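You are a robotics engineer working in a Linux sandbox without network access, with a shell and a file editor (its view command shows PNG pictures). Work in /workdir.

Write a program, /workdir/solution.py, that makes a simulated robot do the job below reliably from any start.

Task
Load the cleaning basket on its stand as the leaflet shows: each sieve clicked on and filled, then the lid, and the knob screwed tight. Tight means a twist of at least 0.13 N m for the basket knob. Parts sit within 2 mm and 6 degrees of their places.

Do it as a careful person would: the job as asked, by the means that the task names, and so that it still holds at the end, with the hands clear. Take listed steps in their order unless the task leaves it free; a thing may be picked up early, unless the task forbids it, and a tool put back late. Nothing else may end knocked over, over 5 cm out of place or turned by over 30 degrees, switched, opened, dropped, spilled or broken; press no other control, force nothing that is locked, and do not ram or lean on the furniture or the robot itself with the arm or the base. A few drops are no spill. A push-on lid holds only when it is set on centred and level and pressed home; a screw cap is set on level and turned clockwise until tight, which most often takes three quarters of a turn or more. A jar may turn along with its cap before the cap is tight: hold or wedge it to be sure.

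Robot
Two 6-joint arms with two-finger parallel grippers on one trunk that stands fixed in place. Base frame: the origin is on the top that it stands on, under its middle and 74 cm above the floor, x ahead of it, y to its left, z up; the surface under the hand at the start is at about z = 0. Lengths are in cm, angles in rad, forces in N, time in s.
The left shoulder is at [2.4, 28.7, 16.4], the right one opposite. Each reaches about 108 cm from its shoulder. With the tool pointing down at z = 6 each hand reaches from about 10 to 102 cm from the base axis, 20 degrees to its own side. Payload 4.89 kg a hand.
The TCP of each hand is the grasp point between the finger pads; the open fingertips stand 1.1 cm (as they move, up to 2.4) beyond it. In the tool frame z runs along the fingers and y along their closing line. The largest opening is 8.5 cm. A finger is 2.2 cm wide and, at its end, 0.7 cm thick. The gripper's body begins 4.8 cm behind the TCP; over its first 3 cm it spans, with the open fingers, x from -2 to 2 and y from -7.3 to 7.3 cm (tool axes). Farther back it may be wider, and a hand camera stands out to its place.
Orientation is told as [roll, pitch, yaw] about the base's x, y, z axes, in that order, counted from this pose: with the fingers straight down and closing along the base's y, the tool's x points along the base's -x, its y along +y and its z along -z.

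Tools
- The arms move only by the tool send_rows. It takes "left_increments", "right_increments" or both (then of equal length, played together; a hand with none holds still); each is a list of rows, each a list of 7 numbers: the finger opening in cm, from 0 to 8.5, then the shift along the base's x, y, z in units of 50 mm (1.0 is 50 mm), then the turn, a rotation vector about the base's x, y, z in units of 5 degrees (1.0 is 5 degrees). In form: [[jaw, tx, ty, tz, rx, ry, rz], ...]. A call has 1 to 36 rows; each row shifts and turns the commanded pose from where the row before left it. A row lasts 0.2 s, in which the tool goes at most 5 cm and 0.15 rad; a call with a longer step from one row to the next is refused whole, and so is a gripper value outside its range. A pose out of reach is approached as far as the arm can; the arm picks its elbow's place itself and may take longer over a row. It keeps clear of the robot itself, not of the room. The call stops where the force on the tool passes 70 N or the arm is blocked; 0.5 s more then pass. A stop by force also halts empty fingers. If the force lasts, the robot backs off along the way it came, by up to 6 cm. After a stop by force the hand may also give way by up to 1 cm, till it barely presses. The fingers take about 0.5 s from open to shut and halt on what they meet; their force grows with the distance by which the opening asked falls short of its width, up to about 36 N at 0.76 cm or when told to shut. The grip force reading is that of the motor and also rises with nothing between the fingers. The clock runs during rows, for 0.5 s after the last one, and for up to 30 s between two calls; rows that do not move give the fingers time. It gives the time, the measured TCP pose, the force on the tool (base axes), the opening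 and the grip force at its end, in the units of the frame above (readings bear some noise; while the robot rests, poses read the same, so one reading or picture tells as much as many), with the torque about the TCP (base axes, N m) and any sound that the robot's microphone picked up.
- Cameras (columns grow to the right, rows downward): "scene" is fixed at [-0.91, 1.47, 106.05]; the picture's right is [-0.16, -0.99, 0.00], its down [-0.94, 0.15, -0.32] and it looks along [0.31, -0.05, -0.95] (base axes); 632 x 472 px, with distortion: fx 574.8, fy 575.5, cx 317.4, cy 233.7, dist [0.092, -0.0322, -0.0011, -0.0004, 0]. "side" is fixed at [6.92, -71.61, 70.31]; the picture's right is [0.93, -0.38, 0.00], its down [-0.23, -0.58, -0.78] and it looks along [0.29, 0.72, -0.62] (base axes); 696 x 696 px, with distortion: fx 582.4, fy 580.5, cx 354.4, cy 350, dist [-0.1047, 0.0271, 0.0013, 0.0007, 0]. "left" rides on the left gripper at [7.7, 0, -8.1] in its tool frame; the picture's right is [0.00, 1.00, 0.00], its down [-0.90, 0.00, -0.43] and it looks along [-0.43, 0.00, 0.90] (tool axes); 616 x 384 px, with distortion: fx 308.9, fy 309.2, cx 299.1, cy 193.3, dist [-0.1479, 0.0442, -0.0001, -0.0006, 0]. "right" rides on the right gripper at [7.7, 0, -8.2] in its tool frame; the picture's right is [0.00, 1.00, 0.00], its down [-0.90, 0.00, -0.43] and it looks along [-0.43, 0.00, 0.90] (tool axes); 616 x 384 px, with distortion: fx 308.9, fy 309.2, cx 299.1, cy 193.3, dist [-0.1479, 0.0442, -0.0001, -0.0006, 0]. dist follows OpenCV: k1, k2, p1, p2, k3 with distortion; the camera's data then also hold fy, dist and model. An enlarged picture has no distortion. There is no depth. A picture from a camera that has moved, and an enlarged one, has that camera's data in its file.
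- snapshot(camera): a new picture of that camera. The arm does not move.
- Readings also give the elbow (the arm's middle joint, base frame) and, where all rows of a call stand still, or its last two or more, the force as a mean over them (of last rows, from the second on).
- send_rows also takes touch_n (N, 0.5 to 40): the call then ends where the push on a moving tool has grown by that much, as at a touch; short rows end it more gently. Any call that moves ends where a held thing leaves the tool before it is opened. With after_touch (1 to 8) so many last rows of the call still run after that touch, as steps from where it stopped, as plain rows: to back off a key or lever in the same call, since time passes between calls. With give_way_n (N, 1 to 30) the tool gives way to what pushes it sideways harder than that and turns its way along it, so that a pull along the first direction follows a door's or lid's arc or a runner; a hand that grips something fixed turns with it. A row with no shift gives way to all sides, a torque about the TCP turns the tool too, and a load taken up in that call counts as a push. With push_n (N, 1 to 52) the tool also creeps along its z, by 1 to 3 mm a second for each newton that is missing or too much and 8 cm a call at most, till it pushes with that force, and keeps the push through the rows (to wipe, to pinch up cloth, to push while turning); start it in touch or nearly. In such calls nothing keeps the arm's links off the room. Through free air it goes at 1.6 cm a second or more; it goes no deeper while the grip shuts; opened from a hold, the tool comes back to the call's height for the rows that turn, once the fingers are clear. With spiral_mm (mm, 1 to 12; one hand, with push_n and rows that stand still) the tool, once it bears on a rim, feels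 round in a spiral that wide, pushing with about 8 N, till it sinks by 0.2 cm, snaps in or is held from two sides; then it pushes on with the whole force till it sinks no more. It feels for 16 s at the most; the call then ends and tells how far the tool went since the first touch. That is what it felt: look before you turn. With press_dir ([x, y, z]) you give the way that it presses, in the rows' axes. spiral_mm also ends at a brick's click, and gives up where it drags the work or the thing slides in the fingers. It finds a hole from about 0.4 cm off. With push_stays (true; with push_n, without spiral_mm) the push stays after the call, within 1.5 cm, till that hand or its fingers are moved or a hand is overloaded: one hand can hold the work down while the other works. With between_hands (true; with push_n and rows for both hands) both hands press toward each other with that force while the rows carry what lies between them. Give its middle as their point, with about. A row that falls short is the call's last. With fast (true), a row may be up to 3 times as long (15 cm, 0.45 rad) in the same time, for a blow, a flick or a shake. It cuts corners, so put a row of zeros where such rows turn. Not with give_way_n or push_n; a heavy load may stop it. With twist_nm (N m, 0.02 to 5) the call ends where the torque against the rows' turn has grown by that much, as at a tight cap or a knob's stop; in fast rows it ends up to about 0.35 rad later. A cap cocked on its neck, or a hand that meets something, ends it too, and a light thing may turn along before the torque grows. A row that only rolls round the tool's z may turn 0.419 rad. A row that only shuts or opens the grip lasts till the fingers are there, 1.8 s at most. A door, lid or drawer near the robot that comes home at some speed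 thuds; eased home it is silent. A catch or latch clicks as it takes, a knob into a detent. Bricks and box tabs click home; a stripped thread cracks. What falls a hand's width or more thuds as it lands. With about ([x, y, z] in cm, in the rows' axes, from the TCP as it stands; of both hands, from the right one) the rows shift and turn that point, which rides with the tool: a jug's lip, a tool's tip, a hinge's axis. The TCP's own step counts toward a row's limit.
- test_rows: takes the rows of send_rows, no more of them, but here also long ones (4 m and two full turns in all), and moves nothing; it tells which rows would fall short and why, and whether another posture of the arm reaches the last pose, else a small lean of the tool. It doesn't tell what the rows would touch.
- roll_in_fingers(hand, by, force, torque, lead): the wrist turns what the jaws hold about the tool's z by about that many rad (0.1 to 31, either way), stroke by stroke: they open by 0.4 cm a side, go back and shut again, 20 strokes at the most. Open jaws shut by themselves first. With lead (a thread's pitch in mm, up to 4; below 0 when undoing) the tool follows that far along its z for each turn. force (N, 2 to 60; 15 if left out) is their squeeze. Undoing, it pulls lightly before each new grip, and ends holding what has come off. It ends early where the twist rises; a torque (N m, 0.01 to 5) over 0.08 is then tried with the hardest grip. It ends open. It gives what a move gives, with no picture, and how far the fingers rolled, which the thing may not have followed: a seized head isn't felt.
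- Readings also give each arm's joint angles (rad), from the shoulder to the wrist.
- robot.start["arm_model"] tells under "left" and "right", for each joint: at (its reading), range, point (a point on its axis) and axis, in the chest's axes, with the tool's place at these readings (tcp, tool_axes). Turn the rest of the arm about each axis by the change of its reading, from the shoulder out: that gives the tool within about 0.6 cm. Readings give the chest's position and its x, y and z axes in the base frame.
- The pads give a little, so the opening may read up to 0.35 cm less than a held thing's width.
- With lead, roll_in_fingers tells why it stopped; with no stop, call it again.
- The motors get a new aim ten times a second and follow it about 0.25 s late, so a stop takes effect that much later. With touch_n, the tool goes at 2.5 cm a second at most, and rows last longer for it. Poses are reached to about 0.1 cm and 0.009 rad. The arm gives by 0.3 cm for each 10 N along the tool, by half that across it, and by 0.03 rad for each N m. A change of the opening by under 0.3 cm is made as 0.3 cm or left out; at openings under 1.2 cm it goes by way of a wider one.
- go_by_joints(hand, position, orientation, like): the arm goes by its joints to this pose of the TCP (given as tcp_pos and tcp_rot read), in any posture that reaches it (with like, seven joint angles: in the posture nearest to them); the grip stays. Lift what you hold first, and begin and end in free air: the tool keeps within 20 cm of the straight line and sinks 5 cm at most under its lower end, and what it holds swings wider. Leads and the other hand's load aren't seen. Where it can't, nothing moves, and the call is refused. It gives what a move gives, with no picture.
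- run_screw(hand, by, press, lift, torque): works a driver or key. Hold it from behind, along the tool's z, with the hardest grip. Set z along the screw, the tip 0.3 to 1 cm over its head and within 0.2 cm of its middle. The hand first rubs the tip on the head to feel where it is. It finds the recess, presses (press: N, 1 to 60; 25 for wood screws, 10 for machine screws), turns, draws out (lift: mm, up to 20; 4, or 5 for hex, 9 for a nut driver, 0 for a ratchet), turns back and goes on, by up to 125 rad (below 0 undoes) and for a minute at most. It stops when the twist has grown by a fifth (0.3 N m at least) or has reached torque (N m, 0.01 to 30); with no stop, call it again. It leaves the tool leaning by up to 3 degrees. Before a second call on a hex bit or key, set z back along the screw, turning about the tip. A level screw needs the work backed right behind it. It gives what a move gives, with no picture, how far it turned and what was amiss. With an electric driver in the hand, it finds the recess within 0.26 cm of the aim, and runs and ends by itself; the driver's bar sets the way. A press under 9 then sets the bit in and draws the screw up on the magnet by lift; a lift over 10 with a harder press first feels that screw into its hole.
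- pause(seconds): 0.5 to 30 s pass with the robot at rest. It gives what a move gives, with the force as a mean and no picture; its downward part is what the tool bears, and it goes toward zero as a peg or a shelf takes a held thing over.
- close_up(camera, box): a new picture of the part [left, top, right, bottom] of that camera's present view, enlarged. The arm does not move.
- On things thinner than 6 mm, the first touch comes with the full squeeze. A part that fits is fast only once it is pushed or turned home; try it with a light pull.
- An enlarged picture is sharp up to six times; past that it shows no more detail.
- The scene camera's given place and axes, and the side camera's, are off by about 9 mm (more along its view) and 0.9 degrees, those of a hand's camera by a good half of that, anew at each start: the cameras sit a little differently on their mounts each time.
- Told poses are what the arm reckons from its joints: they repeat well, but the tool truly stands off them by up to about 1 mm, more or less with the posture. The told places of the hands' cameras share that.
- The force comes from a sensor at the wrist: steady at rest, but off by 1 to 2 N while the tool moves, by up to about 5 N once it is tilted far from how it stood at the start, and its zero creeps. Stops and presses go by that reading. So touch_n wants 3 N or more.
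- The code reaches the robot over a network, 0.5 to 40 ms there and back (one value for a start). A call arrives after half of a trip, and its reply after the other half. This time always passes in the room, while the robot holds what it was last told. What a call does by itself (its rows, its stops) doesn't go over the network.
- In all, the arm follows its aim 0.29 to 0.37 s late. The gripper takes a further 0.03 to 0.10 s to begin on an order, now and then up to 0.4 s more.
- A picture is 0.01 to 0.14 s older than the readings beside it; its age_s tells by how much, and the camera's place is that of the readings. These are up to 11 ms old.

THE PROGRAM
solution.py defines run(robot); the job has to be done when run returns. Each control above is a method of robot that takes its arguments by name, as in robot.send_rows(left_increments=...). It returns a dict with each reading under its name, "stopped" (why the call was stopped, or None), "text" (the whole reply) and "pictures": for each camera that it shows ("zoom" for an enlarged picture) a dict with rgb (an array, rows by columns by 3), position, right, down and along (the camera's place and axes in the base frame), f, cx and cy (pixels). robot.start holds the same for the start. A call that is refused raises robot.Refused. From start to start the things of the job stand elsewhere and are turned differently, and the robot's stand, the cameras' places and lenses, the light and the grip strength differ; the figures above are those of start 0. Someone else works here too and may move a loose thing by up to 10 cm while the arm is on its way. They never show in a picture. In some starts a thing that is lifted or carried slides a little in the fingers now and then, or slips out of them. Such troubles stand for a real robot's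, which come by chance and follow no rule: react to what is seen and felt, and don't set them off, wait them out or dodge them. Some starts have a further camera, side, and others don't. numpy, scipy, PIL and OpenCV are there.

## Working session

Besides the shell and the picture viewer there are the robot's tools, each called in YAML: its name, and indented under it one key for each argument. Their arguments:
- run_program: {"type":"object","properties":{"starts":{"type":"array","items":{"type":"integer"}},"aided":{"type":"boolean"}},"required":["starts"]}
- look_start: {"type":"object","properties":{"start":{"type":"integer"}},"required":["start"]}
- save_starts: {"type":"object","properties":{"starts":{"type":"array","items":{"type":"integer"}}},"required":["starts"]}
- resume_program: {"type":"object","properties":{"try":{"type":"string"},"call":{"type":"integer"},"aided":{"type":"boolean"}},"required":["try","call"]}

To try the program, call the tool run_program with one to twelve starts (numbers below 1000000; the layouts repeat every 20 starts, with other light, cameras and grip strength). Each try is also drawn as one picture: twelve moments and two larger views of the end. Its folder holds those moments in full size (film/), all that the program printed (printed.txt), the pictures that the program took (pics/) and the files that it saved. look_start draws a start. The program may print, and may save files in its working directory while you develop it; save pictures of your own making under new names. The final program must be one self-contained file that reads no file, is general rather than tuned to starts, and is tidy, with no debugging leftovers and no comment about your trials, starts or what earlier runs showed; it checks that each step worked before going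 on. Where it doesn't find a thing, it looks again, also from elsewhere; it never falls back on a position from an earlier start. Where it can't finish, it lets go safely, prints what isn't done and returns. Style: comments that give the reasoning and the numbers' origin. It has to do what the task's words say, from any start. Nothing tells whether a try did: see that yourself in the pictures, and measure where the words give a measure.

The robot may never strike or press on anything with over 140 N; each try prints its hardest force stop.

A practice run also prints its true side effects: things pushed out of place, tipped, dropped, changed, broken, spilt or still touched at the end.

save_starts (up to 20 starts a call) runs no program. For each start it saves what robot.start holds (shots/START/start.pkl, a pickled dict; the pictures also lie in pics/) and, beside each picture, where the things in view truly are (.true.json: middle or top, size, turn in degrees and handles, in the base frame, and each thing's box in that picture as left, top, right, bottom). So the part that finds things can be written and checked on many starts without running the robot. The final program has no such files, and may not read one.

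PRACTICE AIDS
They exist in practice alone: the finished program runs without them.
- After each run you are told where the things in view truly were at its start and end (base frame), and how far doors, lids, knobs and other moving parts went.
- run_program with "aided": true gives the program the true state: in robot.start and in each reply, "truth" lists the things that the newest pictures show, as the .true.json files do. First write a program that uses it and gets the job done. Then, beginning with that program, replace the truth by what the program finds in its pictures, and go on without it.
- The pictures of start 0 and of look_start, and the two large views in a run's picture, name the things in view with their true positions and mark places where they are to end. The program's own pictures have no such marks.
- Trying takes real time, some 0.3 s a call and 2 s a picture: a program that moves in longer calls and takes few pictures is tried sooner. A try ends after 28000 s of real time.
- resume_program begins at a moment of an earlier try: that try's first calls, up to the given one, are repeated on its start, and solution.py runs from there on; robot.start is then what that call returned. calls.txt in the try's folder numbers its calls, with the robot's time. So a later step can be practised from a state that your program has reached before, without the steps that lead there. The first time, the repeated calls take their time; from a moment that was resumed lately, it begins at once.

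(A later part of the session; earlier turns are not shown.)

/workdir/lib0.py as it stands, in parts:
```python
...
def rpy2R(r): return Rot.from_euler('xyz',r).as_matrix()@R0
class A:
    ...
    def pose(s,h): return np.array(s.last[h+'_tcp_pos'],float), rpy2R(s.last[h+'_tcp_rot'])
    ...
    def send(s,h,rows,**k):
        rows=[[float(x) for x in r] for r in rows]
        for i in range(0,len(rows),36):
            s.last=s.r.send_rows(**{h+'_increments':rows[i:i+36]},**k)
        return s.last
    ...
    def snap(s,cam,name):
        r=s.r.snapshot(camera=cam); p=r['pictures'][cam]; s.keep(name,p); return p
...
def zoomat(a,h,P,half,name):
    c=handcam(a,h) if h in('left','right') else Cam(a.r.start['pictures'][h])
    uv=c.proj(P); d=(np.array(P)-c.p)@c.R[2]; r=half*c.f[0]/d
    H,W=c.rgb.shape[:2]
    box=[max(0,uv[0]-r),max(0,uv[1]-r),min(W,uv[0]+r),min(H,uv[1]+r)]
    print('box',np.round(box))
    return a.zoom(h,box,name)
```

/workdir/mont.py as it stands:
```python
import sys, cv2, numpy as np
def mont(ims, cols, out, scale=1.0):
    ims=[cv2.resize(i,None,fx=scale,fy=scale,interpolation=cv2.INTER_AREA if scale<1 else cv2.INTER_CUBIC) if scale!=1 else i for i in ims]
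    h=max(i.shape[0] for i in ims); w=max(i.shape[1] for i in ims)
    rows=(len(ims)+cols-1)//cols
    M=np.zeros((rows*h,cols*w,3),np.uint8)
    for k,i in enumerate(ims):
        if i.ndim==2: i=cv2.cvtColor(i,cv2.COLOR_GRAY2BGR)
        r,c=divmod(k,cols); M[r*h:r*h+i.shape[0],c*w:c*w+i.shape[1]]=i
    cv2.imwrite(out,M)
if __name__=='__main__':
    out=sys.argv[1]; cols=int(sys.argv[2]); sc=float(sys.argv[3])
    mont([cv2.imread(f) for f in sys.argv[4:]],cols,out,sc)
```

```bash
cd /workdir; d=$(ls -d runs/*|tail -1); cat $d/printed.txt | cut -c1-230; cd $d; python3 ../../mont.py ../../v/a.png 2 1 grip.png held.png on.png after.png
```

```text
go 2.6 [28.2, 14.26, 7.98] [0.0, -0.005, 0.001] F [0.4, 0.4, 0.7] T [-0.06, 0.07, -0.01] w 4.0 0.1 [] []
go 3.5 [28.21, 14.36, 7.99] [0.0, 0.005, 0.002] F [0.2, 0.5, 1.4] T [-0.07, 0.0, 0.01] w 4.0 0.0 [] []
go 4.4 [28.19, 14.26, 7.99] [-0.002, -0.004, 0.002] F [0.5, 0.6, 0.6] T [-0.09, 0.07, 0.0] w 4.0 0.0 [] []
go 5.3 [28.2, 14.36, 7.98] [0.0, 0.005, -0.007] F [0.6, 0.2, 0.7] T [-0.03, 0.08, 0.0] w 4.0 0.0 [] []
go 6.2 [28.2, 14.28, 8.07] [-0.002, -0.003, 0.002] F [1.2, 0.4, 0.1] T [-0.06, 0.17, -0.01] w 4.0 0.0 [] []
still 7.1 [28.2, 14.28, 8.07] [-0.002, -0.003, 0.002] F [1.0, 0.4, 0.2] T [-0.06, 0.13, 0.0] w 4.0 0.0 [] []
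still 8.0 [28.2, 14.28, 8.06] [-0.002, -0.003, 0.002] F [1.1, 0.3, 0.1] T [-0.05, 0.14, 0.0] w 4.0 0.0 [] []
still 9.0 [28.2, 14.28, 8.07] [-0.002, -0.003, 0.002] F [1.0, 0.5, 0.0] T [-0.08, 0.14, 0.01] w 4.0 0.1 [] []
down 9.9 [28.19, 14.26, 7.6] [-0.002, -0.003, 0.002] F [0.1, 0.4, 0.4] T [-0.06, 0.0, 0.01] w 4.0 0.2 [] []
down 10.8 [28.21, 14.26, 7.06] [-0.002, -0.003, 0.002] F [0.2, 0.3, 1.0] T [-0.05, 0.02, 0.0] w 4.0 0.2 [] []
down 11.7 [28.2, 14.26, 6.55] [-0.002, -0.003, 0.002] F [0.9, 0.5, 0.8] T [-0.07, 0.11, 0.01] w 4.0 0.0 [] []
down 12.6 [28.2, 14.25, 6.03] [-0.002, -0.002, 0.002] F [-0.2, 0.7, 1.1] T [-0.1, -0.02, 0.02] w 4.0 0.1 [] []
x 13.5 [28.21, 14.25, 6.04] [-0.002, -0.003, 0.002] F [-0.2, 0.5, 0.8] T [-0.07, -0.06, 0.01] w 4.0 0.0 [] []
x 14.4 [28.29, 14.26, 6.05] [-0.002, -0.003, 0.002] F [-0.6, 0.8, 1.0] T [-0.12, -0.09, 0.01] w 4.0 0.1 [] []
x 15.3 [28.29, 14.26, 6.06] [-0.002, -0.003, 0.002] F [-0.9, 0.9, 0.8] T [-0.13, -0.14, 0.01] w 4.0 0.0 [] []
go 17.0 [28.26, 14.28, 3.97] [0.0, 0.0, 0.002] F [-0.1, 0.0, 1.0] T [0.01, -0.02, 0.0] w 2.61 0.1 [] []
go 17.9 [28.26, 14.28, 3.97] [0.0, 0.0, 0.002] F [-0.2, -0.1, 1.0] T [0.01, -0.03, 0.01] w 2.61 0.1 [] []
shut 19.2 [28.17, 14.31, 3.94] [0.0, 0.0, 0.002] F [0.1, -0.1, 1.6] T [0.03, 0.01, -0.01] w 1.68 32.7 [] []
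go 20.3 [28.24, 14.3, 8.97] [0.0, 0.0, 0.002] F [0.4, 0.1, -0.5] T [-0.03, 0.04, 0.0] w 1.68 33.1 [] []
pause 21.9 [28.25, 14.29, 8.97] [0.0, 0.0, 0.002] F [0.2, 0.2, -0.4] T [-0.03, 0.02, -0.01] w 1.68 33.0 [] []
go 23.4 [30.46, 0.02, 7.98] [0.002, -0.002, -0.007] F [-0.2, 0.6, 0.0] T [-0.12, -0.02, 0.01] w 1.68 32.3 [] []
go 24.3 [30.54, -0.04, 7.33] [0.001, 0.0, 0.002] F [0.1, 0.3, 0.2] T [-0.04, 0.02, 0.01] w 1.68 32.3 [] []
go 25.2 [30.54, -0.03, 7.34] [0.001, 0.0, 0.002] F [0.1, 0.2, 0.2] T [-0.04, 0.03, 0.0] w 1.68 32.6 [] []
step 26.2 [30.57, -0.06, 7.18] [0.001, 0.0, 0.002] F [-0.1, 0.0, 0.2] T [-0.02, 0.0, 0.01] w 1.68 32.3 [] []
step 27.1 [30.54, -0.07, 7.08] [0.001, 0.0, 0.002] F [-0.1, 0.5, 0.4] T [-0.08, 0.0, 0.0] w 1.68 32.6 [] []
step 28.0 [30.54, -0.06, 7.04] [0.001, 0.0, 0.002] F [0.1, 0.5, 0.5] T [-0.08, 0.02, 0.01] w 1.68 32.6 [] []
step 28.9 [30.55, -0.05, 6.9] [0.001, 0.0, 0.002] F [0.2, 0.4, 0.4] T [-0.06, 0.04, 0.01] w 1.68 32.8 [] []
step 29.8 [30.56, -0.04, 6.77] [0.001, 0.0, 0.002] F [-0.1, 0.6, 0.7] T [-0.09, -0.01, 0.0] w 1.68 33.3 [] []
step 30.7 [30.55, -0.03, 6.74] [0.001, 0.0, 0.002] F [-0.2, 0.7, 0.8] T [-0.12, -0.03, 0.02] w 1.68 32.5 [] []
step 31.6 [30.55, -0.03, 6.62] [0.001, -0.002, 0.002] F [0.3, 0.5, 0.7] T [-0.09, 0.04, 0.02] w 1.68 32.9 [] []
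step 32.5 [30.55, -0.04, 6.48] [0.001, -0.002, 0.002] F [0.5, 0.1, 0.0] T [-0.02, 0.03, 0.0] w 1.68 32.9 [] []
step 33.5 [30.54, -0.04, 6.37] [0.001, -0.002, 0.002] F [0.2, -0.1, 0.0] T [0.01, -0.02, 0.0] w 1.68 33.2 [] []
step 34.4 [30.54, -0.04, 6.35] [0.001, 0.0, 0.002] F [0.0, 0.0, -0.4] T [0.0, -0.01, 0.01] w 1.68 32.7 [] []
step 35.3 [30.55, -0.06, 6.29] [0.0, 0.0, 0.002] F [0.1, 0.5, 2.6] T [-0.12, 0.01, -0.01] w 1.68 33.2 [] []
step 36.2 [30.56, -0.06, 6.29] [0.001, 0.0, 0.002] F [-0.4, 1.4, 6.7] T [-0.08, 0.07, -0.01] w 1.68 32.8 [] []
step 37.1 [30.57, -0.06, 6.28] [0.001, 0.0, 0.002] F [-0.8, 1.8, 9.0] T [-0.04, 0.07, 0.0] w 1.68 33.4 [] []
step 38.0 [30.57, -0.07, 6.28] [0.001, 0.0, 0.002] F [-1.8, 2.7, 12.2] T [-0.07, 0.06, -0.01] w 1.68 32.9 [] []
step 38.9 [30.57, -0.07, 6.28] [0.001, 0.0, 0.002] F [-2.3, 3.0, 14.6] T [-0.02, 0.08, 0.0] w 1.68 32.9 [] []
step 39.9 [30.57, -0.07, 6.28] [0.001, 0.0, 0.002] F [-2.5, 3.1, 14.8] T [-0.01, 0.07, 0.0] w 1.68 32.1 [] []
step 40.8 [30.57, -0.07, 6.27] [0.001, 0.0, 0.002] F [-2.7, 3.7, 17.1] T [0.0, 0.13, 0.0] w 1.68 33.1 [] []
step 41.7 [30.57, -0.07, 6.27] [0.001, 0.0, 0.002] F [-3.3, 4.5, 20.0] T [-0.02, 0.13, 0.0] w 1.68 32.3 [] []
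step 42.6 [30.58, -0.07, 6.27] [0.001, -0.002, 0.002] F [-4.3, 4.8, 22.4] T [0.04, 0.08, 0.02] w 1.68 32.5 [] []
step 43.5 [30.61, -0.06, 6.06] [0.001, -0.002, 0.002] F [-2.5, 3.9, 19.4] T [0.04, 0.05, 0.02] w 1.68 32.9 [] []
step 44.4 [30.63, -0.07, 5.91] [0.001, -0.002, 0.002] F [-3.0, 4.1, 20.5] T [-0.02, 0.05, 0.03] w 1.68 32.4 [] []
step 45.3 [30.63, -0.07, 5.8] [0.002, -0.004, 0.003] F [-0.8, 3.8, 20.4] T [0.01, 0.03, 0.02] w 1.68 32.6 [] []
step 46.2 [30.63, -0.07, 5.75] [0.002, -0.004, 0.003] F [-1.1, 3.9, 21.4] T [0.03, 0.0, 0.03] w 1.68 32.7 [] []
step 47.1 [30.63, -0.09, 5.73] [0.002, -0.004, 0.003] F [-1.2, 4.1, 21.4] T [0.03, 0.0, 0.02] w 1.68 32.4 [] []
up 48.8 [30.61, -0.06, 5.75] [0.002, -0.002, 0.002] F [1.1, 0.4, 1.4] T [-0.03, 0.0, -0.01] w 1.68 32.7 ["stopped in row 4 (left hand): the force on the tool changed by as much as was asked; the commanded pose now lies on the row'
pull 49.7 [30.61, -0.05, 5.82] [0.002, -0.002, 0.002] F [0.9, -0.3, -0.1] T [0.02, 0.04, -0.01] w 1.68 32.8 [] []
pull 50.6 [30.61, -0.04, 5.93] [0.002, 0.0, 0.002] F [0.7, -0.1, 0.2] T [0.02, 0.06, 0.0] w 1.68 32.6 [] []
pull 51.5 [30.61, -0.08, 6.01] [0.002, -0.002, 0.002] F [0.1, 0.0, 0.3] T [0.0, 0.03, -0.01] w 1.68 32.7 [] []
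pull 52.4 [30.63, -0.03, 6.14] [0.002, -0.002, 0.002] F [0.1, 0.0, 0.0] T [-0.01, 0.03, -0.01] w 1.68 32.2 [] []
pull 53.4 [30.6, -0.03, 6.23] [0.002, 0.0, 0.002] F [0.6, -0.1, -0.1] T [0.01, 0.09, -0.01] w 1.68 33.0 [] []
pull 54.3 [30.61, -0.04, 6.33] [0.002, 0.0, 0.002] F [0.4, -0.1, -0.2] T [0.01, 0.06, -0.01] w 1.68 32.6 [] []
pull 55.2 [30.62, -0.04, 6.41] [0.002, 0.0, 0.002] F [0.4, -0.3, -0.2] T [0.03, 0.06, -0.01] w 1.68 32.8 [] []
pull 56.1 [30.6, -0.05, 6.51] [0.002, 0.0, 0.002] F [-0.2, 0.0, -0.4] T [-0.01, -0.03, -0.01] w 1.68 32.7 [] []
turn 57.0 [30.6, -0.05, 6.49] [0.002, -0.002, -0.087] F [-0.3, 0.0, -0.2] T [-0.01, -0.04, 0.0] w 1.68 33.3 [] []
turn 57.9 [30.6, -0.05, 6.55] [0.002, -0.002, -0.173] F [0.2, 0.1, -0.1] T [-0.02, 0.03, -0.01] w 1.68 32.9 [] []
turn 58.8 [30.6, -0.05, 6.5] [0.002, -0.002, -0.26] F [0.5, 0.2, -0.2] T [-0.04, 0.07, -0.01] w 1.68 33.5 [] []
open 60.3 [30.59, -0.05, 6.51] [0.002, 0.003, -0.26] F [0.7, 0.3, 0.7] T [-0.03, 0.1, -0.01] w 2.96 0.0 [] []
go 61.5 [30.5, -0.04, 15.0] [-0.002, 0.0, 0.0] F [0.4, 0.1, 0.7] T [0.01, 0.05, -0.02] w 2.96 0.1 [] []
```

View /workdir/v/a.png

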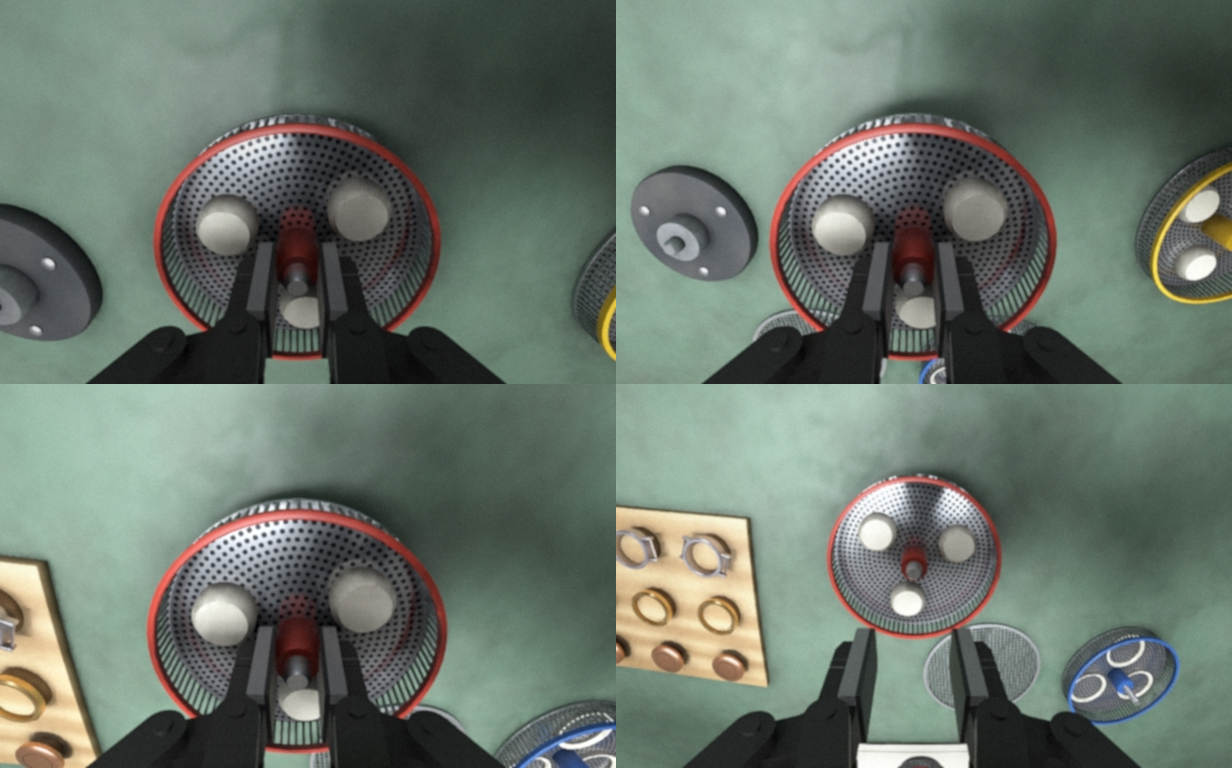

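```bash
cd /workdir; cat >> lib0.py <<'E'
LOG=open('log.txt','w')
def print(*a):
    LOG.write(' '.join(str(x) for x in a)+'\n'); LOG.flush()
class H:
    "hand that tracks its commanded pose"
    def __init__(s,a,h): s.a=a; s.h=h; s.sync(); s.jaw=8.5
    def sync(s): s.p,s.R=s.a.pose(s.h)
    def pr(s,tag):
        r=s.a.last; h=s.h
        extra=[l[:150] for l in r['text'].split('\n') if not l.startswith(('left_','right_','chest','t:','left joints','right joints'))]
        print(tag,r['t'],r[h+'_tcp_pos'],r[h+'_tcp_rot'],'F',r[h+'_contact_force'],'T',r[h+'_wrist_torque'],'w',r[h+'_grip_width'],r[h+'_grip_force'],extra,[(k,r[k]) for k in r if not k.startswith(('left','right','chest','stopped')) and k not in('t','text','pictures','truth')])
    def go(s,p,yaw=None,jaw=None,step=4.5,tag='go',**k):
        R=s.R if yaw is None else rpy2R((0,0,yaw)); d=np.array(p,float)-s.p; rv=Rot.from_matrix(R@s.R.T).as_rotvec()
        n=int(max(1,np.ceil(np.linalg.norm(d)/step),np.ceil(np.linalg.norm(rv)/.14)))
        if jaw is not None: s.jaw=jaw
        r=s.a.send(s.h,[[s.jaw,*(d/n/5),*(rv/n/np.radians(5))]]*n,**k); s.p=np.array(p,float); s.R=R
        if r['stopped']: s.sync()
        s.pr(tag); return r
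    def grip(s,w,n=2,**k):
        s.jaw=w; s.a.send(s.h,[[w,0,0,0,0,0,0]]*n,**k); s.pr('grip'); 
E
cat lib0.py > solution.py; cat >> solution.py <<'E'
def run(robot):
    a=A(robot); L=H(a,'left'); R=H(a,'right'); v=np.array
    SL=v([30.55,-0.04,0]); SR=v([30.48,-0.05,0]); Z=v([0,0,1.])
    def sieve(P,yaw,k,name):
        P=v([*P,0]); base=2.2+2.3*k
        dy=(np.radians(-90-yaw)+np.pi/3)%(2*np.pi/3)-np.pi/3
        L.go(P+Z*14,0,2.8); L.go(P+Z*3.95,step=2); L.grip(0); L.go(P+Z*(base+7.5)); L.go(SL+Z*(base+7.5),dy); L.go(SL+Z*(base+5.3))
        L.go(SL+Z*(base+3.6),step=.1,touch_n=5,tag='set'); L.grip(2.4); L.go(SL+Z*(base+5.2)); L.grip(1.25,3)
        L.go(SL+Z*(base+4.4),step=.1,touch_n=4,tag='shoulder')
        if k==0:
            for i in range(14):
                L.go(L.p-Z*.1,tag='press')
                if a.last['left_contact_force'][2]>42: break
        else:
            L.grip(1.25,10,push_n=35); L.sync()
        L.go(SL+Z*(base+5.6)); 
        if k==0:
            L.grip(2.6); L.go(SL+Z*(base+4)); L.grip(0)
            for i in range(4):
                L.go(L.p+Z*.1,tag='pull')
                if a.last['left_contact_force'][2]<-4: break
            L.go(SL+Z*(base+4))
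            for i in(1,2): L.go(L.p,dy-.04*i,tag='turn')
            L.go(L.p,dy,tag='turn'); L.grip(2.6)
        L.go(SL+Z*20,0); a.snap('left',name); L.go([35,25,22],0)
    def part(P,yaw,k,j,w,zpick,name):
        P=v([*P,0]); base=2.2+2.3*k; th=[0,2*np.pi/3,-2*np.pi/3][j]; Q=SR+3.1*v([np.cos(th),np.sin(th),0]); y2=(th+np.pi/2)%np.pi-np.pi/2
        R.go(P+Z*14,np.radians(yaw+90),w); R.go(P+Z*zpick,step=2); R.grip(0); 
        if j==0: zoomat(a,'right',P+Z*2,3,name+'_grip')
        R.go(P+Z*(base+9)); R.go(Q+Z*(base+9),y2)
        if j==0: a.snap('right',name+'_over')
        R.go(Q+Z*(base+zpick+0.3)); R.go(Q+Z*(base+zpick-1.5),step=.1,touch_n=3,tag='set'); R.grip(w-.5); R.go(Q+Z*(base+10))
        if j==2: a.snap('right',name+'_done'); R.go([35,-25,22],0)
    sieve((28.2,14.33),158,0,'red')
    for j,(P,y) in enumerate([((30.66,-16),-117),((29.9,-22.2),-92),((29.2,-28.3),-67)]): part(P,y,0,j,4.8,3.95,'case')
    sieve((30.4,35.15),-96,1,'yel')
    for j,P in enumerate([(36.2,-16.65),(35.5,-22.8),(34.8,-29)]): part(P,-90,1,j,4.3,4.0,'bez')
    sieve((43.92,20.42),90,2,'blu')
    for j,P in enumerate([(41.78,-17.3),(41.1,-23.5),(40.3,-29.6)]): part(P,-90,2,j,4.0,4.05,'cov')
    P=v([43.25,6.48,0]); L.go(P+Z*14,0,3.2); L.go(P+Z*2.85,step=2); L.grip(0); L.go(P+Z*16); L.go(SL+Z*16); a.snap('left','lid_over'); L.go(SL+Z*14.6)
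    L.go(SL+Z*11.5,step=.1,touch_n=4,tag='set'); L.grip(3); L.go(SL+Z*20); a.snap('left','lid_done'); L.go([35,25,22],0)
    for yaw in(-1.57,-0.8,0.8,1.57,2.4):
        R.go([14,-15,12],yaw,3.8)
        print(yaw,robot.test_rows(right_increments=[[3.8,*((v([7.4,-17.5,3.2])-R.p)/5),0,0,0]])['text'])
    R.go([14,-15,12],0)
    print(0,robot.test_rows(right_increments=[[3.8,*((v([7.4,-17.5,3.2])-R.p)/5),0,0,0]])['text'])
E
```

```text
(no output)
```

run_program:
  starts: [4]
  aided: true

```text
start 4: the program ran to its end; ended at 298 s after 190 calls; force stops 0; side effects: none; picture: runs/007_start4/film.png
truly, at the start (base frame, cm): empty steel case middle [30.7, -16.0, 2.0], turned -117.0 degrees; empty steel case middle [29.9, -22.2, 2.0], turned -92.0 degrees; empty steel case middle [29.2, -28.3, 2.0], turned -67.0 degrees; gold bezel middle [36.2, -16.7, 1.8], turned -117.0 degrees; gold bezel middle [35.5, -22.8, 1.8], turned -92.0 degrees; gold bezel middle [34.8, -29.0, 1.8], turned -67.0 degrees; copper case cover middle [41.8, -17.3, 1.8], turned -117.0 degrees; copper case cover middle [41.1, -23.5, 1.8], turned -92.0 degrees; copper case cover middle [40.3, -29.6, 1.8], turned -67.0 degrees; gauze lid middle [43.3, 6.5, 0.6], turned -175.0 degrees; red rimmed sieve middle [28.2, 14.3, 1.6], turned 158.0 degrees; yellow rimmed sieve middle [30.4, 35.1, 1.6], turned -96.0 degrees; blue rimmed sieve middle [43.9, 20.4, 2.2], turned 90.0 degrees; basket knob middle [7.4, -17.5, 0.9], turned 53.0 degrees; basket leaflet middle [63.4, -1.9, 13.3], turned -90.0 degrees; winding key middle [38.9, -41.2, 2.3], turned -90.0 degrees
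truly, at the end (base frame, cm): empty steel case middle [33.6, 0.0, 1.4], turned -90.0 degrees; empty steel case middle [29.0, 2.7, 1.4], turned -149.0 degrees; empty steel case middle [29.0, -2.7, 1.4], turned -30.0 degrees; gold bezel middle [33.7, 0.0, 2.0], turned -120.0 degrees; gold bezel middle [29.0, 2.7, 2.0], turned -152.0 degrees; gold bezel middle [34.2, -33.4, 0.7], turned -73.0 degrees; copper case cover middle [41.9, -17.8, 1.8], turned -118.0 degrees; copper case cover middle [29.4, 2.2, 4.1], turned -62.0 degrees; copper case cover middle [40.2, -29.6, 1.8], turned -67.0 degrees; gauze lid middle [30.5, 0.0, 5.8], turned -173.0 degrees; red rimmed sieve middle [23.3, 16.3, 1.6], turned 160.0 degrees; yellow rimmed sieve middle [33.9, 25.5, 1.6], turned -99.0 degrees; blue rimmed sieve middle [30.5, 0.0, 4.4], turned 150.0 degrees; basket knob middle [7.4, -17.5, 0.9], turned 53.0 degrees; case parts board middle [35.5, -23.1, 0.9], turned -98.0 degrees; large clock wheel middle [26.1, -41.2, 2.7], turned -90.0 degrees
```

```bash
cd /workdir; d=$(ls -d runs/*|tail -1); grep -v '^go\|^box\|position' $d/log.txt | sed 's/\[\] \[\]//; s/(left hand): the force.*got//; s/(right hand): the force.*got//' | cut -c1-210 | awk 'NR<4 || NR>28'
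```

```text
grip 6.9 [28.28, 14.42, 4.5] [-0.004, -0.009, 0.002] F [-1.0, 1.4, 18.2] T [0.02, -0.03, -0.01] w 0.0 22.6 
set 14.5 [30.56, -0.09, 5.8] [0.0, -0.004, -0.139] F [-0.2, 0.8, 1.7] T [-0.12, -0.04, 0.0] w 0.0 26.1 
grip 15.8 [30.56, -0.09, 5.79] [0.0, -0.004, -0.139] F [0.0, 0.7, 1.8] T [-0.11, -0.02, 0.0] w 2.41 0.1 
grip 46.6 [30.54, -0.01, 6.19] [0.0, -0.004, -0.138] F [-0.5, 0.0, 1.0] T [-0.01, -0.07, -0.01] w 2.61 0.0 
grip 56.4 [30.69, -15.97, 3.94] [0.002, 0.003, -0.473] F [-0.2, 1.0, 0.6] T [-0.15, -0.03, 0.02] w 3.92 32.0 
set 64.5 [33.64, -0.03, 4.67] [-0.002, 0.002, -0.003] F [-0.3, 0.7, 1.0] T [-0.09, -0.04, 0.02] w 3.92 32.7 
grip 65.8 [33.64, -0.02, 4.67] [-0.002, 0.002, -0.003] F [-0.6, 0.9, 1.3] T [-0.11, -0.07, 0.01] w 4.32 0.0 
grip 72.7 [29.93, -22.21, 3.94] [0.002, 0.002, -0.037] F [0.1, 0.8, 0.2] T [-0.11, 0.03, 0.01] w 3.92 32.9 
set 81.6 [29.02, 2.67, 4.58] [0.002, -0.002, -1.045] F [0.0, 0.8, 1.4] T [-0.1, 0.02, 0.03] w 3.92 32.6 
grip 82.9 [29.02, 2.67, 4.58] [0.002, -0.002, -1.045] F [0.1, 1.3, 1.4] T [-0.16, 0.02, 0.02] w 4.32 0.0 
grip 90.2 [29.18, -28.22, 3.86] [0.002, 0.0, 0.401] F [0.5, 1.4, 1.3] T [-0.2, 0.08, 0.02] w 3.92 32.3 
set 98.6 [28.96, -2.67, 4.51] [-0.004, 0.004, 1.049] F [0.2, 1.7, 0.9] T [-0.24, 0.03, 0.02] w 3.92 32.8 
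grip 99.9 [28.96, -2.67, 4.51] [-0.004, 0.004, 1.049] F [0.1, 1.5, 1.2] T [-0.21, 0.02, 0.01] w 4.32 0.0 
grip 108.1 [30.38, 35.12, 3.95] [0.001, 0.002, -0.002] F [0.0, -0.4, 0.9] T [-0.01, 0.01, 0.0] w 1.68 33.0 
set 116.8 [30.56, -0.05, 8.16] [-0.002, 0.003, 0.108] F [-0.4, -0.3, 0.2] T [0.02, -0.04, -0.01] w 1.68 33.0 
grip 118.1 [30.56, -0.05, 8.15] [-0.002, 0.003, 0.108] F [-0.3, -0.3, 1.0] T [0.04, -0.04, 0.0] w 2.35 0.1 
grip 120.5 [30.55, -0.05, 9.71] [-0.002, 0.003, 0.108] F [0.3, -0.4, 0.2] T [0.04, 0.04, -0.02] w 1.25 0.0 
shoulder 122.8 [30.57, -0.07, 8.93] [-0.002, 0.003, 0.108] F [-0.5, 0.0, 1.4] T [-0.01, -0.07, 0.0] w 1.25 0.1 
grip 125.6 [30.58, -0.05, 6.91] [0.002, 0.0, 0.109] F [-5.8, 7.0, 33.2] T [0.24, 0.22, 0.0] w 0.99 9.0 
grip 134.9 [36.19, -16.65, 3.89] [0.002, 0.002, 0.003] F [0.4, 0.8, 1.1] T [-0.1, 0.08, 0.02] w 3.48 33.0 
set 143.4 [33.59, 0.03, 7.0] [0.002, 0.002, 0.003] F [0.2, 1.2, 0.7] T [-0.16, 0.05, 0.02] w 3.48 32.9 
grip 144.8 [33.59, 0.03, 7.0] [0.002, 0.002, 0.003] F [0.4, 1.4, 1.0] T [-0.2, 0.06, 0.02] w 3.77 0.1 
grip 150.8 [35.46, -22.73, 4.02] [0.002, 0.002, 0.003] F [0.1, 0.6, 0.5] T [-0.09, 0.05, 0.01] w 3.48 32.3 
set 160.1 [28.96, 2.73, 7.15] [0.002, 0.002, -1.045] F [0.5, 0.2, 1.2] T [-0.02, 0.08, 0.0] w 3.48 32.9 
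grip 161.4 [28.95, 2.73, 7.15] [0.002, 0.002, -1.045] F [0.8, 0.3, 1.4] T [-0.04, 0.12, 0.01] w 3.77 0.0 
grip 168.5 [34.83, -28.96, 4.6] [-0.005, -0.002, 0.0] F [-1.8, -0.6, 16.5] T [-0.16, 0.19, -0.01] w 0.0 26.3 
set 177.8 [28.97, -2.68, 7.21] [0.004, 0.004, 1.047] F [1.0, 1.1, 0.4] T [-0.15, 0.15, 0.02] w 0.0 26.7 
grip 179.1 [28.97, -2.68, 7.2] [0.004, 0.004, 1.047] F [0.9, 1.0, 0.5] T [-0.14, 0.12, 0.02] w 3.8 0.1 
grip 187.3 [43.92, 20.37, 3.15] [0.0, 0.002, -0.007] F [-4.6, 1.6, 15.6] T [-0.04, 0.14, 0.02] w 1.68 31.7 
set 195.9 [30.52, -0.11, 9.09] [-0.003, -0.002, 1.042] F [-0.1, -0.1, 0.3] T [-0.01, -0.01, 0.0] w 1.68 30.4 
grip 197.3 [30.51, -0.11, 9.08] [-0.003, -0.002, 1.042] F [-0.3, 0.0, 1.0] T [0.0, -0.04, -0.01] w 2.41 0.0 
grip 199.7 [30.48, -0.11, 10.76] [-0.003, -0.002, 1.042] F [0.1, -0.2, 0.8] T [0.0, 0.01, -0.02] w 1.28 0.0 
shoulder 202.2 [30.46, -0.11, 9.97] [-0.003, -0.002, 1.042] F [0.0, 0.3, 1.3] T [-0.06, 0.0, -0.02] w 1.28 0.0 
grip 204.9 [30.53, -0.16, 6.99] [0.004, 0.0, 1.042] F [-5.5, 5.6, 33.1] T [0.24, 0.23, 0.0] w 0.93 5.4 
grip 214.5 [41.79, -17.15, 4.46] [0.002, 0.002, 0.002] F [-0.5, 1.0, 7.7] T [-0.12, 0.15, -0.01] w 0.0 23.0 
set 223.1 [33.54, 0.02, 9.43] [0.0, 0.002, 0.002] F [1.0, 0.6, 0.7] T [-0.08, 0.16, 0.02] w 0.0 20.6 
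grip 224.4 [33.54, 0.02, 9.43] [0.0, 0.002, 0.002] F [0.8, 0.7, 0.8] T [-0.1, 0.12, 0.03] w 3.48 0.1 
grip 230.8 [41.19, -23.3, 4.86] [0.016, -0.005, 0.002] F [0.4, 7.5, 17.1] T [0.35, 0.06, -0.01] w 1.04 32.8 
set 240.1 [28.9, 2.71, 9.58] [0.002, -0.001, -1.047] F [0.7, 0.3, 0.4] T [-0.03, 0.12, 0.02] w 0.49 29.6 
grip 241.4 [28.9, 2.71, 9.57] [0.002, -0.001, -1.047] F [0.6, 0.4, 1.0] T [-0.06, 0.1, 0.01] w 3.48 0.0 
grip 247.9 [40.23, -29.56, 4.45] [-0.002, 0.002, -0.002] F [-0.4, 0.2, 5.7] T [-0.18, 0.15, 0.02] w 0.0 23.9 
set 257.0 [28.91, -2.68, 9.45] [-0.002, 0.0, 1.047] F [1.0, 0.1, 1.1] T [-0.01, 0.15, 0.03] w 0.0 26.0 
grip 258.3 [28.91, -2.68, 9.45] [-0.002, 0.0, 1.047] F [1.2, 0.1, 1.4] T [-0.01, 0.17, 0.02] w 3.48 0.1 
grip 266.7 [43.25, 6.48, 2.82] [-0.002, 0.004, 0.005] F [0.4, -0.2, 1.3] T [0.02, 0.06, -0.01] w 2.2 32.6 
set 277.5 [30.5, -0.11, 11.5] [-0.002, 0.005, 0.005] F [0.5, -0.4, 0.1] T [0.05, 0.08, 0.01] w 2.2 33.2 
grip 278.8 [30.5, -0.11, 11.5] [-0.002, 0.005, 0.005] F [0.5, -0.1, 0.4] T [0.0, 0.09, 0.0] w 2.96 0.0 
-1.57 every row is in reach
-0.8 every row is in reach
0.8 every row is in reach
1.57 every row is in reach
2.4 every row is in reach
0 every row is in reach
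```

```bash
cd /workdir; d=$(ls -d runs/*|tail -1); grep -v '^box\|position' $d/log.txt | sed 's/\[\] \[\]//; s/(left hand): the force.*got//; s/(right hand): the force.*got//' | cut -c1-210 | awk '($2>161 && $2<171)||($2>208&&$2<216)||($2>227&&$2<233)||($2>124&&$2<131)||$2<7'; cd $d; python3 ../../mont.py ../../v/a.png 3 0.8 case_grip.png bez_grip.png cov_grip.png yel.png bez_done.png blu.png
```

```text
go 2.6 [28.17, 14.43, 14.0] [0.0, -0.005, 0.001] F [0.7, 0.2, 0.8] T [-0.02, 0.1, -0.01] w 2.84 0.1 
go 5.4 [28.28, 14.33, 4.44] [-0.002, -0.001, 0.002] F [-0.4, -0.8, 15.7] T [-0.07, 0.07, -0.03] w 3.04 2.7 
grip 6.9 [28.28, 14.42, 4.5] [-0.004, -0.009, 0.002] F [-1.0, 1.4, 18.2] T [0.02, -0.03, -0.01] w 0.0 22.6 
grip 125.6 [30.58, -0.05, 6.91] [0.002, 0.0, 0.109] F [-5.8, 7.0, 33.2] T [0.24, 0.22, 0.0] w 0.99 9.0 
go 126.6 [30.47, -0.06, 8.89] [0.0, 0.002, 0.109] F [-0.2, 0.0, 0.0] T [0.0, -0.02, -0.02] w 0.99 7.6 
go 127.9 [30.53, -0.02, 18.78] [-0.005, -0.002, 0.002] F [0.1, 0.4, -0.5] T [-0.05, 0.03, -0.01] w 0.99 7.2 
go 129.9 [34.93, 24.95, 20.79] [-0.007, -0.002, 0.002] F [-0.2, -0.8, -0.1] T [0.11, -0.02, -0.01] w 0.99 7.8 
grip 161.4 [28.95, 2.73, 7.15] [0.002, 0.002, -1.045] F [0.8, 0.3, 1.4] T [-0.04, 0.12, 0.01] w 3.77 0.0 
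go 162.5 [28.94, 2.62, 14.6] [0.002, 0.002, -1.045] F [0.6, 0.7, 0.3] T [-0.11, 0.08, -0.02] w 3.77 0.1 
go 164.8 [34.78, -28.9, 14.15] [0.005, 0.003, 0.0] F [0.4, 0.2, 0.9] T [-0.03, 0.08, 0.01] w 4.29 0.0 
go 166.5 [34.76, -28.93, 4.14] [0.002, 0.004, 0.0] F [0.4, 0.8, 0.8] T [-0.1, 0.07, 0.01] w 4.29 0.1 
grip 168.5 [34.83, -28.96, 4.6] [-0.005, -0.002, 0.0] F [-1.8, -0.6, 16.5] T [-0.16, 0.19, -0.01] w 0.0 26.3 
go 169.8 [34.8, -28.91, 13.58] [-0.002, 0.0, 0.0] F [0.6, 0.2, 0.4] T [-0.02, 0.1, -0.01] w 0.0 27.0 
go 208.3 [30.5, -0.07, 19.98] [-0.001, 0.003, 0.004] F [0.0, 0.4, 0.4] T [-0.07, 0.0, -0.01] w 1.28 0.1 
go 210.2 [34.99, 24.97, 21.98] [-0.005, 0.003, 0.005] F [-0.2, -0.1, 0.7] T [0.01, -0.03, 0.0] w 1.25 0.0 
go 211.5 [41.8, -17.2, 14.25] [-0.002, 0.004, 0.002] F [1.2, 1.0, 0.9] T [-0.12, 0.14, 0.01] w 4.09 0.2 
go 213.2 [41.8, -17.15, 4.25] [0.0, 0.002, 0.002] F [0.4, 1.4, 0.3] T [-0.2, 0.05, 0.01] w 4.09 0.1 
grip 214.5 [41.79, -17.15, 4.46] [0.002, 0.002, 0.002] F [-0.5, 1.0, 7.7] T [-0.12, 0.15, -0.01] w 0.0 23.0 
go 215.7 [41.81, -17.18, 13.15] [0.002, 0.0, 0.002] F [0.7, 1.3, 0.4] T [-0.18, 0.1, 0.0] w 0.0 20.1 ['stopped in row 3 (right hand): the held thing left the tool; the commanded pose is now the measured one'] [
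go 227.4 [41.01, -23.44, 14.1] [0.005, 0.002, 0.002] F [0.9, 0.8, 0.4] T [-0.14, 0.14, 0.0] w 4.0 0.0 
go 229.1 [41.02, -23.52, 4.18] [0.002, 0.002, 0.002] F [0.7, 1.0, 1.0] T [-0.14, 0.1, 0.03] w 4.0 0.1 
grip 230.8 [41.19, -23.3, 4.86] [0.016, -0.005, 0.002] F [0.4, 7.5, 17.1] T [0.35, 0.06, -0.01] w 1.04 32.8 
go 232.1 [41.02, -23.49, 15.87] [0.002, 0.002, 0.002] F [0.5, 0.5, 0.8] T [-0.07, 0.08, -0.01] w 0.49 30.1 
```

View /workdir/v/a.png

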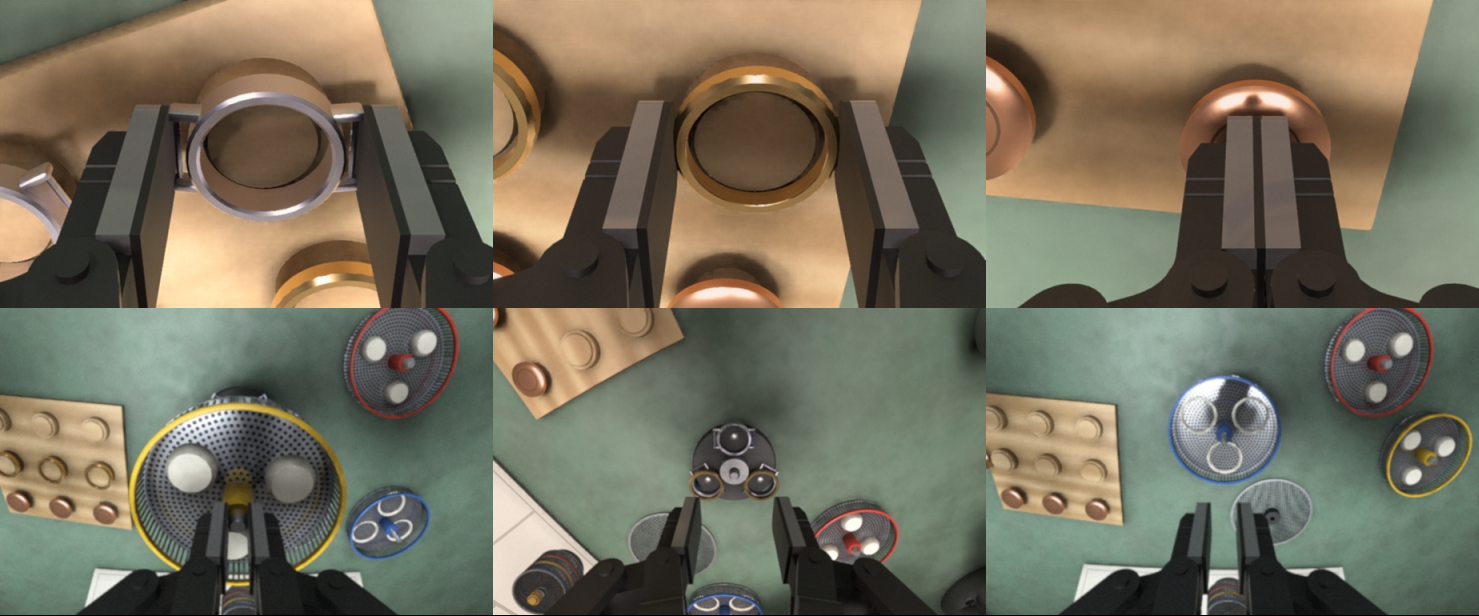

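```bash
cd /workdir; cat >> lib0.py <<'E'
def to(s,p,yaw=None,jaw=None,step=4.5,tag='go',fine=False,**k):
    R=s.R; s.sync(); 
    if yaw is None: yaw=np.arctan2(-R[1,0],-R[0,0])
    r=s.go(p,yaw,jaw,step,tag,**k)
    if fine:
        for i in range(3):
            q=np.array(s.a.last[s.h+'_tcp_pos']); e=np.array(p)-q
            if np.abs(e).max()<0.035: break
            s.go(s.p+0.7*e,tag='fine')
    return r
H.to=to
E
cat lib0.py > solution.py; cat >> solution.py <<'E'
def run(robot):
    a=A(robot); L=H(a,'left'); R=H(a,'right'); v=np.array
    SL=v([30.55,-0.04,0]); SR=v([30.48,-0.05,0]); Z=v([0,0,1.])
    def find(h,name,near):
        r=robot.snapshot(camera=h); c=[t for t in r['truth'] if t['name']==name]
        t=min(c,key=lambda t:np.hypot(*(v(t['centre'][:2])-near[:2]))); print('found',t); return v([*t['centre'][:2],0]),t['yaw']
    def sieve(P,k,name):
        P=v([*P,0]); base=2.2+2.3*k
        L.to(P+Z*14,0,2.8); P,yaw=find('left',name,P);L.to(P+Z*8,0,2.8); P,yaw=find('left',name,P)
        dy=(np.radians(-90-yaw)+np.pi/3)%(2*np.pi/3)-np.pi/3
        L.to(P+Z*6); L.to(P+Z*3.95,step=2,fine=True); L.grip(0); L.to(P+Z*(base+7.5)); L.to(SL+Z*(base+7.5),dy); L.to(SL+Z*(base+5.3),fine=True)
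        L.go(L.p-Z*1.7,step=.1,touch_n=5,tag='set'); L.grip(2.4); L.to(SL+Z*(base+5.6)); L.grip(1.25,3); L.to(SL+Z*(base+5.1),fine=True)
        L.go(L.p-Z*.7,step=.1,touch_n=4,tag='shoulder')
        if k==0:
            for i in range(14):
                L.go(L.p-Z*.1,tag='press')
                if a.last['left_contact_force'][2]>42: break
        else:
            L.grip(1.25,10,push_n=35); print(a.last['text'][-300:])
        L.go(L.p+Z*1.3,jaw=2.6); L.to(SL+Z*(base+5.6)); 
        if k==0:
            L.grip(2.6); L.to(SL+Z*(base+4)); L.grip(0)
            for i in range(4):
                L.go(L.p+Z*.1,tag='pull')
                if a.last['left_contact_force'][2]<-4: break
            L.go(L.p-Z*.1*(i+1))
            for i in(1,2): L.go(L.p,dy-.04*i,tag='turn')
            L.go(L.p,dy,tag='turn'); L.grip(2.6)
        L.to(SL+Z*20,0); a.snap('left',name[:3]); L.to([35,25,22],0)
    def part(P,yaw,k,j,w,zpick,name):
        P=v([*P,0]); base=2.2+2.3*k; th=[0,2*np.pi/3,-2*np.pi/3][j]; Q=SR+3.1*v([np.cos(th),np.sin(th),0]); y2=(th+np.pi/2)%np.pi-np.pi/2
        R.to(P+Z*12,np.radians(yaw+90),w); P,_=find('right',name,P); R.to(P+Z*5.2); R.to(P+Z*zpick,step=2,fine=True); R.grip(0); name=name[:3]
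        if j==0: zoomat(a,'right',P+Z*2,3,name+'_grip')
        R.to(P+Z*(base+9)); R.to(Q+Z*(base+9),y2)
        if j==0: a.snap('right',name+'_over')
        R.to(Q+Z*(base+zpick+0.3),fine=True); R.go(R.p-Z*1.9,step=.1,touch_n=3,tag='set'); R.grip(w-.5); R.to(Q+Z*(base+10))
        if j==2: a.snap('right',name+'_done'); R.to([35,-25,22],0)
    sieve((28.2,14.33),0,'red rimmed sieve')
    for j,(P,y) in enumerate([((30.66,-16),-117),((29.9,-22.2),-92),((29.2,-28.3),-67)]): part(P,y,0,j,4.8,3.95,'empty steel case')
    sieve((30.4,35.15),1,'yellow rimmed sieve')
    for j,P in enumerate([(36.2,-16.65),(35.5,-22.8),(34.8,-29)]): part(P,-90,1,j,4.3,3.9,'gold bezel')
    sieve((43.92,20.42),2,'blue rimmed sieve')
    for j,P in enumerate([(41.78,-17.3),(41.1,-23.5),(40.3,-29.6)]): part(P,-90,2,j,4.0,3.95,'copper case cover')
    P=v([43.25,6.48,0]); L.to(P+Z*12,0,3.2); P,_=find('left','gauze lid',P); L.to(P+Z*2.85,step=2,fine=True); L.grip(0); L.to(P+Z*16); L.to(SL+Z*16); a.snap('left','lid_over'); L.to(SL+Z*14.6,fine=True)
    L.go(L.p-Z*3.1,step=.1,touch_n=4,tag='set'); L.grip(3); L.to(SL+Z*20); a.snap('left','lid_done'); L.to([35,25,22],0)
    P=v([7.4,-17.5,0]); R.to([14,-15,12],0,3.6); R.to(P+Z*10); P,_=find('right','basket knob',P); R.to(P+Z*3.1,step=2,fine=True); R.grip(0); R.to(P+Z*16); R.to(SR+Z*16,0); a.snap('right','knob_over')
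    R.to(SR+Z*14.8,fine=True); R.go(R.p-Z*2,step=.1,touch_n=4,tag='set')
    a.snap('side','knob_on')
E
```

```text
(no output)
```

run_program:
  starts: [4]
  aided: true

```text
start 4: the program ran to its end; ended at 356 s after 293 calls; force stops 0; side effects: cb knob is still touched; picture: runs/008_start4/film.png
truly, at the start (base frame, cm): empty steel case middle [30.7, -16.0, 2.0], turned -117.0 degrees; empty steel case middle [29.9, -22.2, 2.0], turned -92.0 degrees; empty steel case middle [29.2, -28.3, 2.0], turned -67.0 degrees; gold bezel middle [36.2, -16.7, 1.8], turned -117.0 degrees; gold bezel middle [35.5, -22.8, 1.8], turned -92.0 degrees; gold bezel middle [34.8, -29.0, 1.8], turned -67.0 degrees; copper case cover middle [41.8, -17.3, 1.8], turned -117.0 degrees; copper case cover middle [41.1, -23.5, 1.8], turned -92.0 degrees; copper case cover middle [40.3, -29.6, 1.8], turned -67.0 degrees; gauze lid middle [43.3, 6.5, 0.6], turned -175.0 degrees; red rimmed sieve middle [28.2, 14.3, 1.6], turned 158.0 degrees; yellow rimmed sieve middle [30.4, 35.1, 1.6], turned -96.0 degrees; blue rimmed sieve middle [43.9, 20.4, 2.2], turned 90.0 degrees; basket knob middle [7.4, -17.5, 0.9], turned 53.0 degrees; basket leaflet middle [63.4, -1.9, 13.3], turned -90.0 degrees; winding key middle [38.9, -41.2, 2.3], turned -90.0 degrees
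truly, at the end (base frame, cm): gold bezel middle [28.9, -2.7, 5.0], turned -7.0 degrees; copper case cover middle [33.6, 0.0, 7.4], turned -117.0 degrees; copper case cover middle [28.9, 2.7, 7.4], turned -153.0 degrees; copper case cover middle [29.0, -2.6, 7.4], turned -7.0 degrees; gauze lid middle [30.5, 0.0, 9.7], turned -174.0 degrees; red rimmed sieve middle [30.5, 0.0, 3.8], turned 149.0 degrees; yellow rimmed sieve middle [30.5, 0.0, 6.1], turned -91.0 degrees; blue rimmed sieve middle [30.5, 0.0, 9.0], turned 151.0 degrees; basket knob middle [30.5, 0.0, 11.6], turned 53.0 degrees; case parts board middle [35.5, -22.8, 0.9], turned -97.0 degrees; basket leaflet middle [63.4, -1.9, 13.3], turned -90.0 degrees; pallet anchor middle [32.5, -40.8, 2.7], turned -90.0 degrees; large clock wheel middle [26.1, -41.2, 2.7], turned -90.0 degrees; winding key middle [38.9, -41.2, 2.3], turned -90.0 degrees
```

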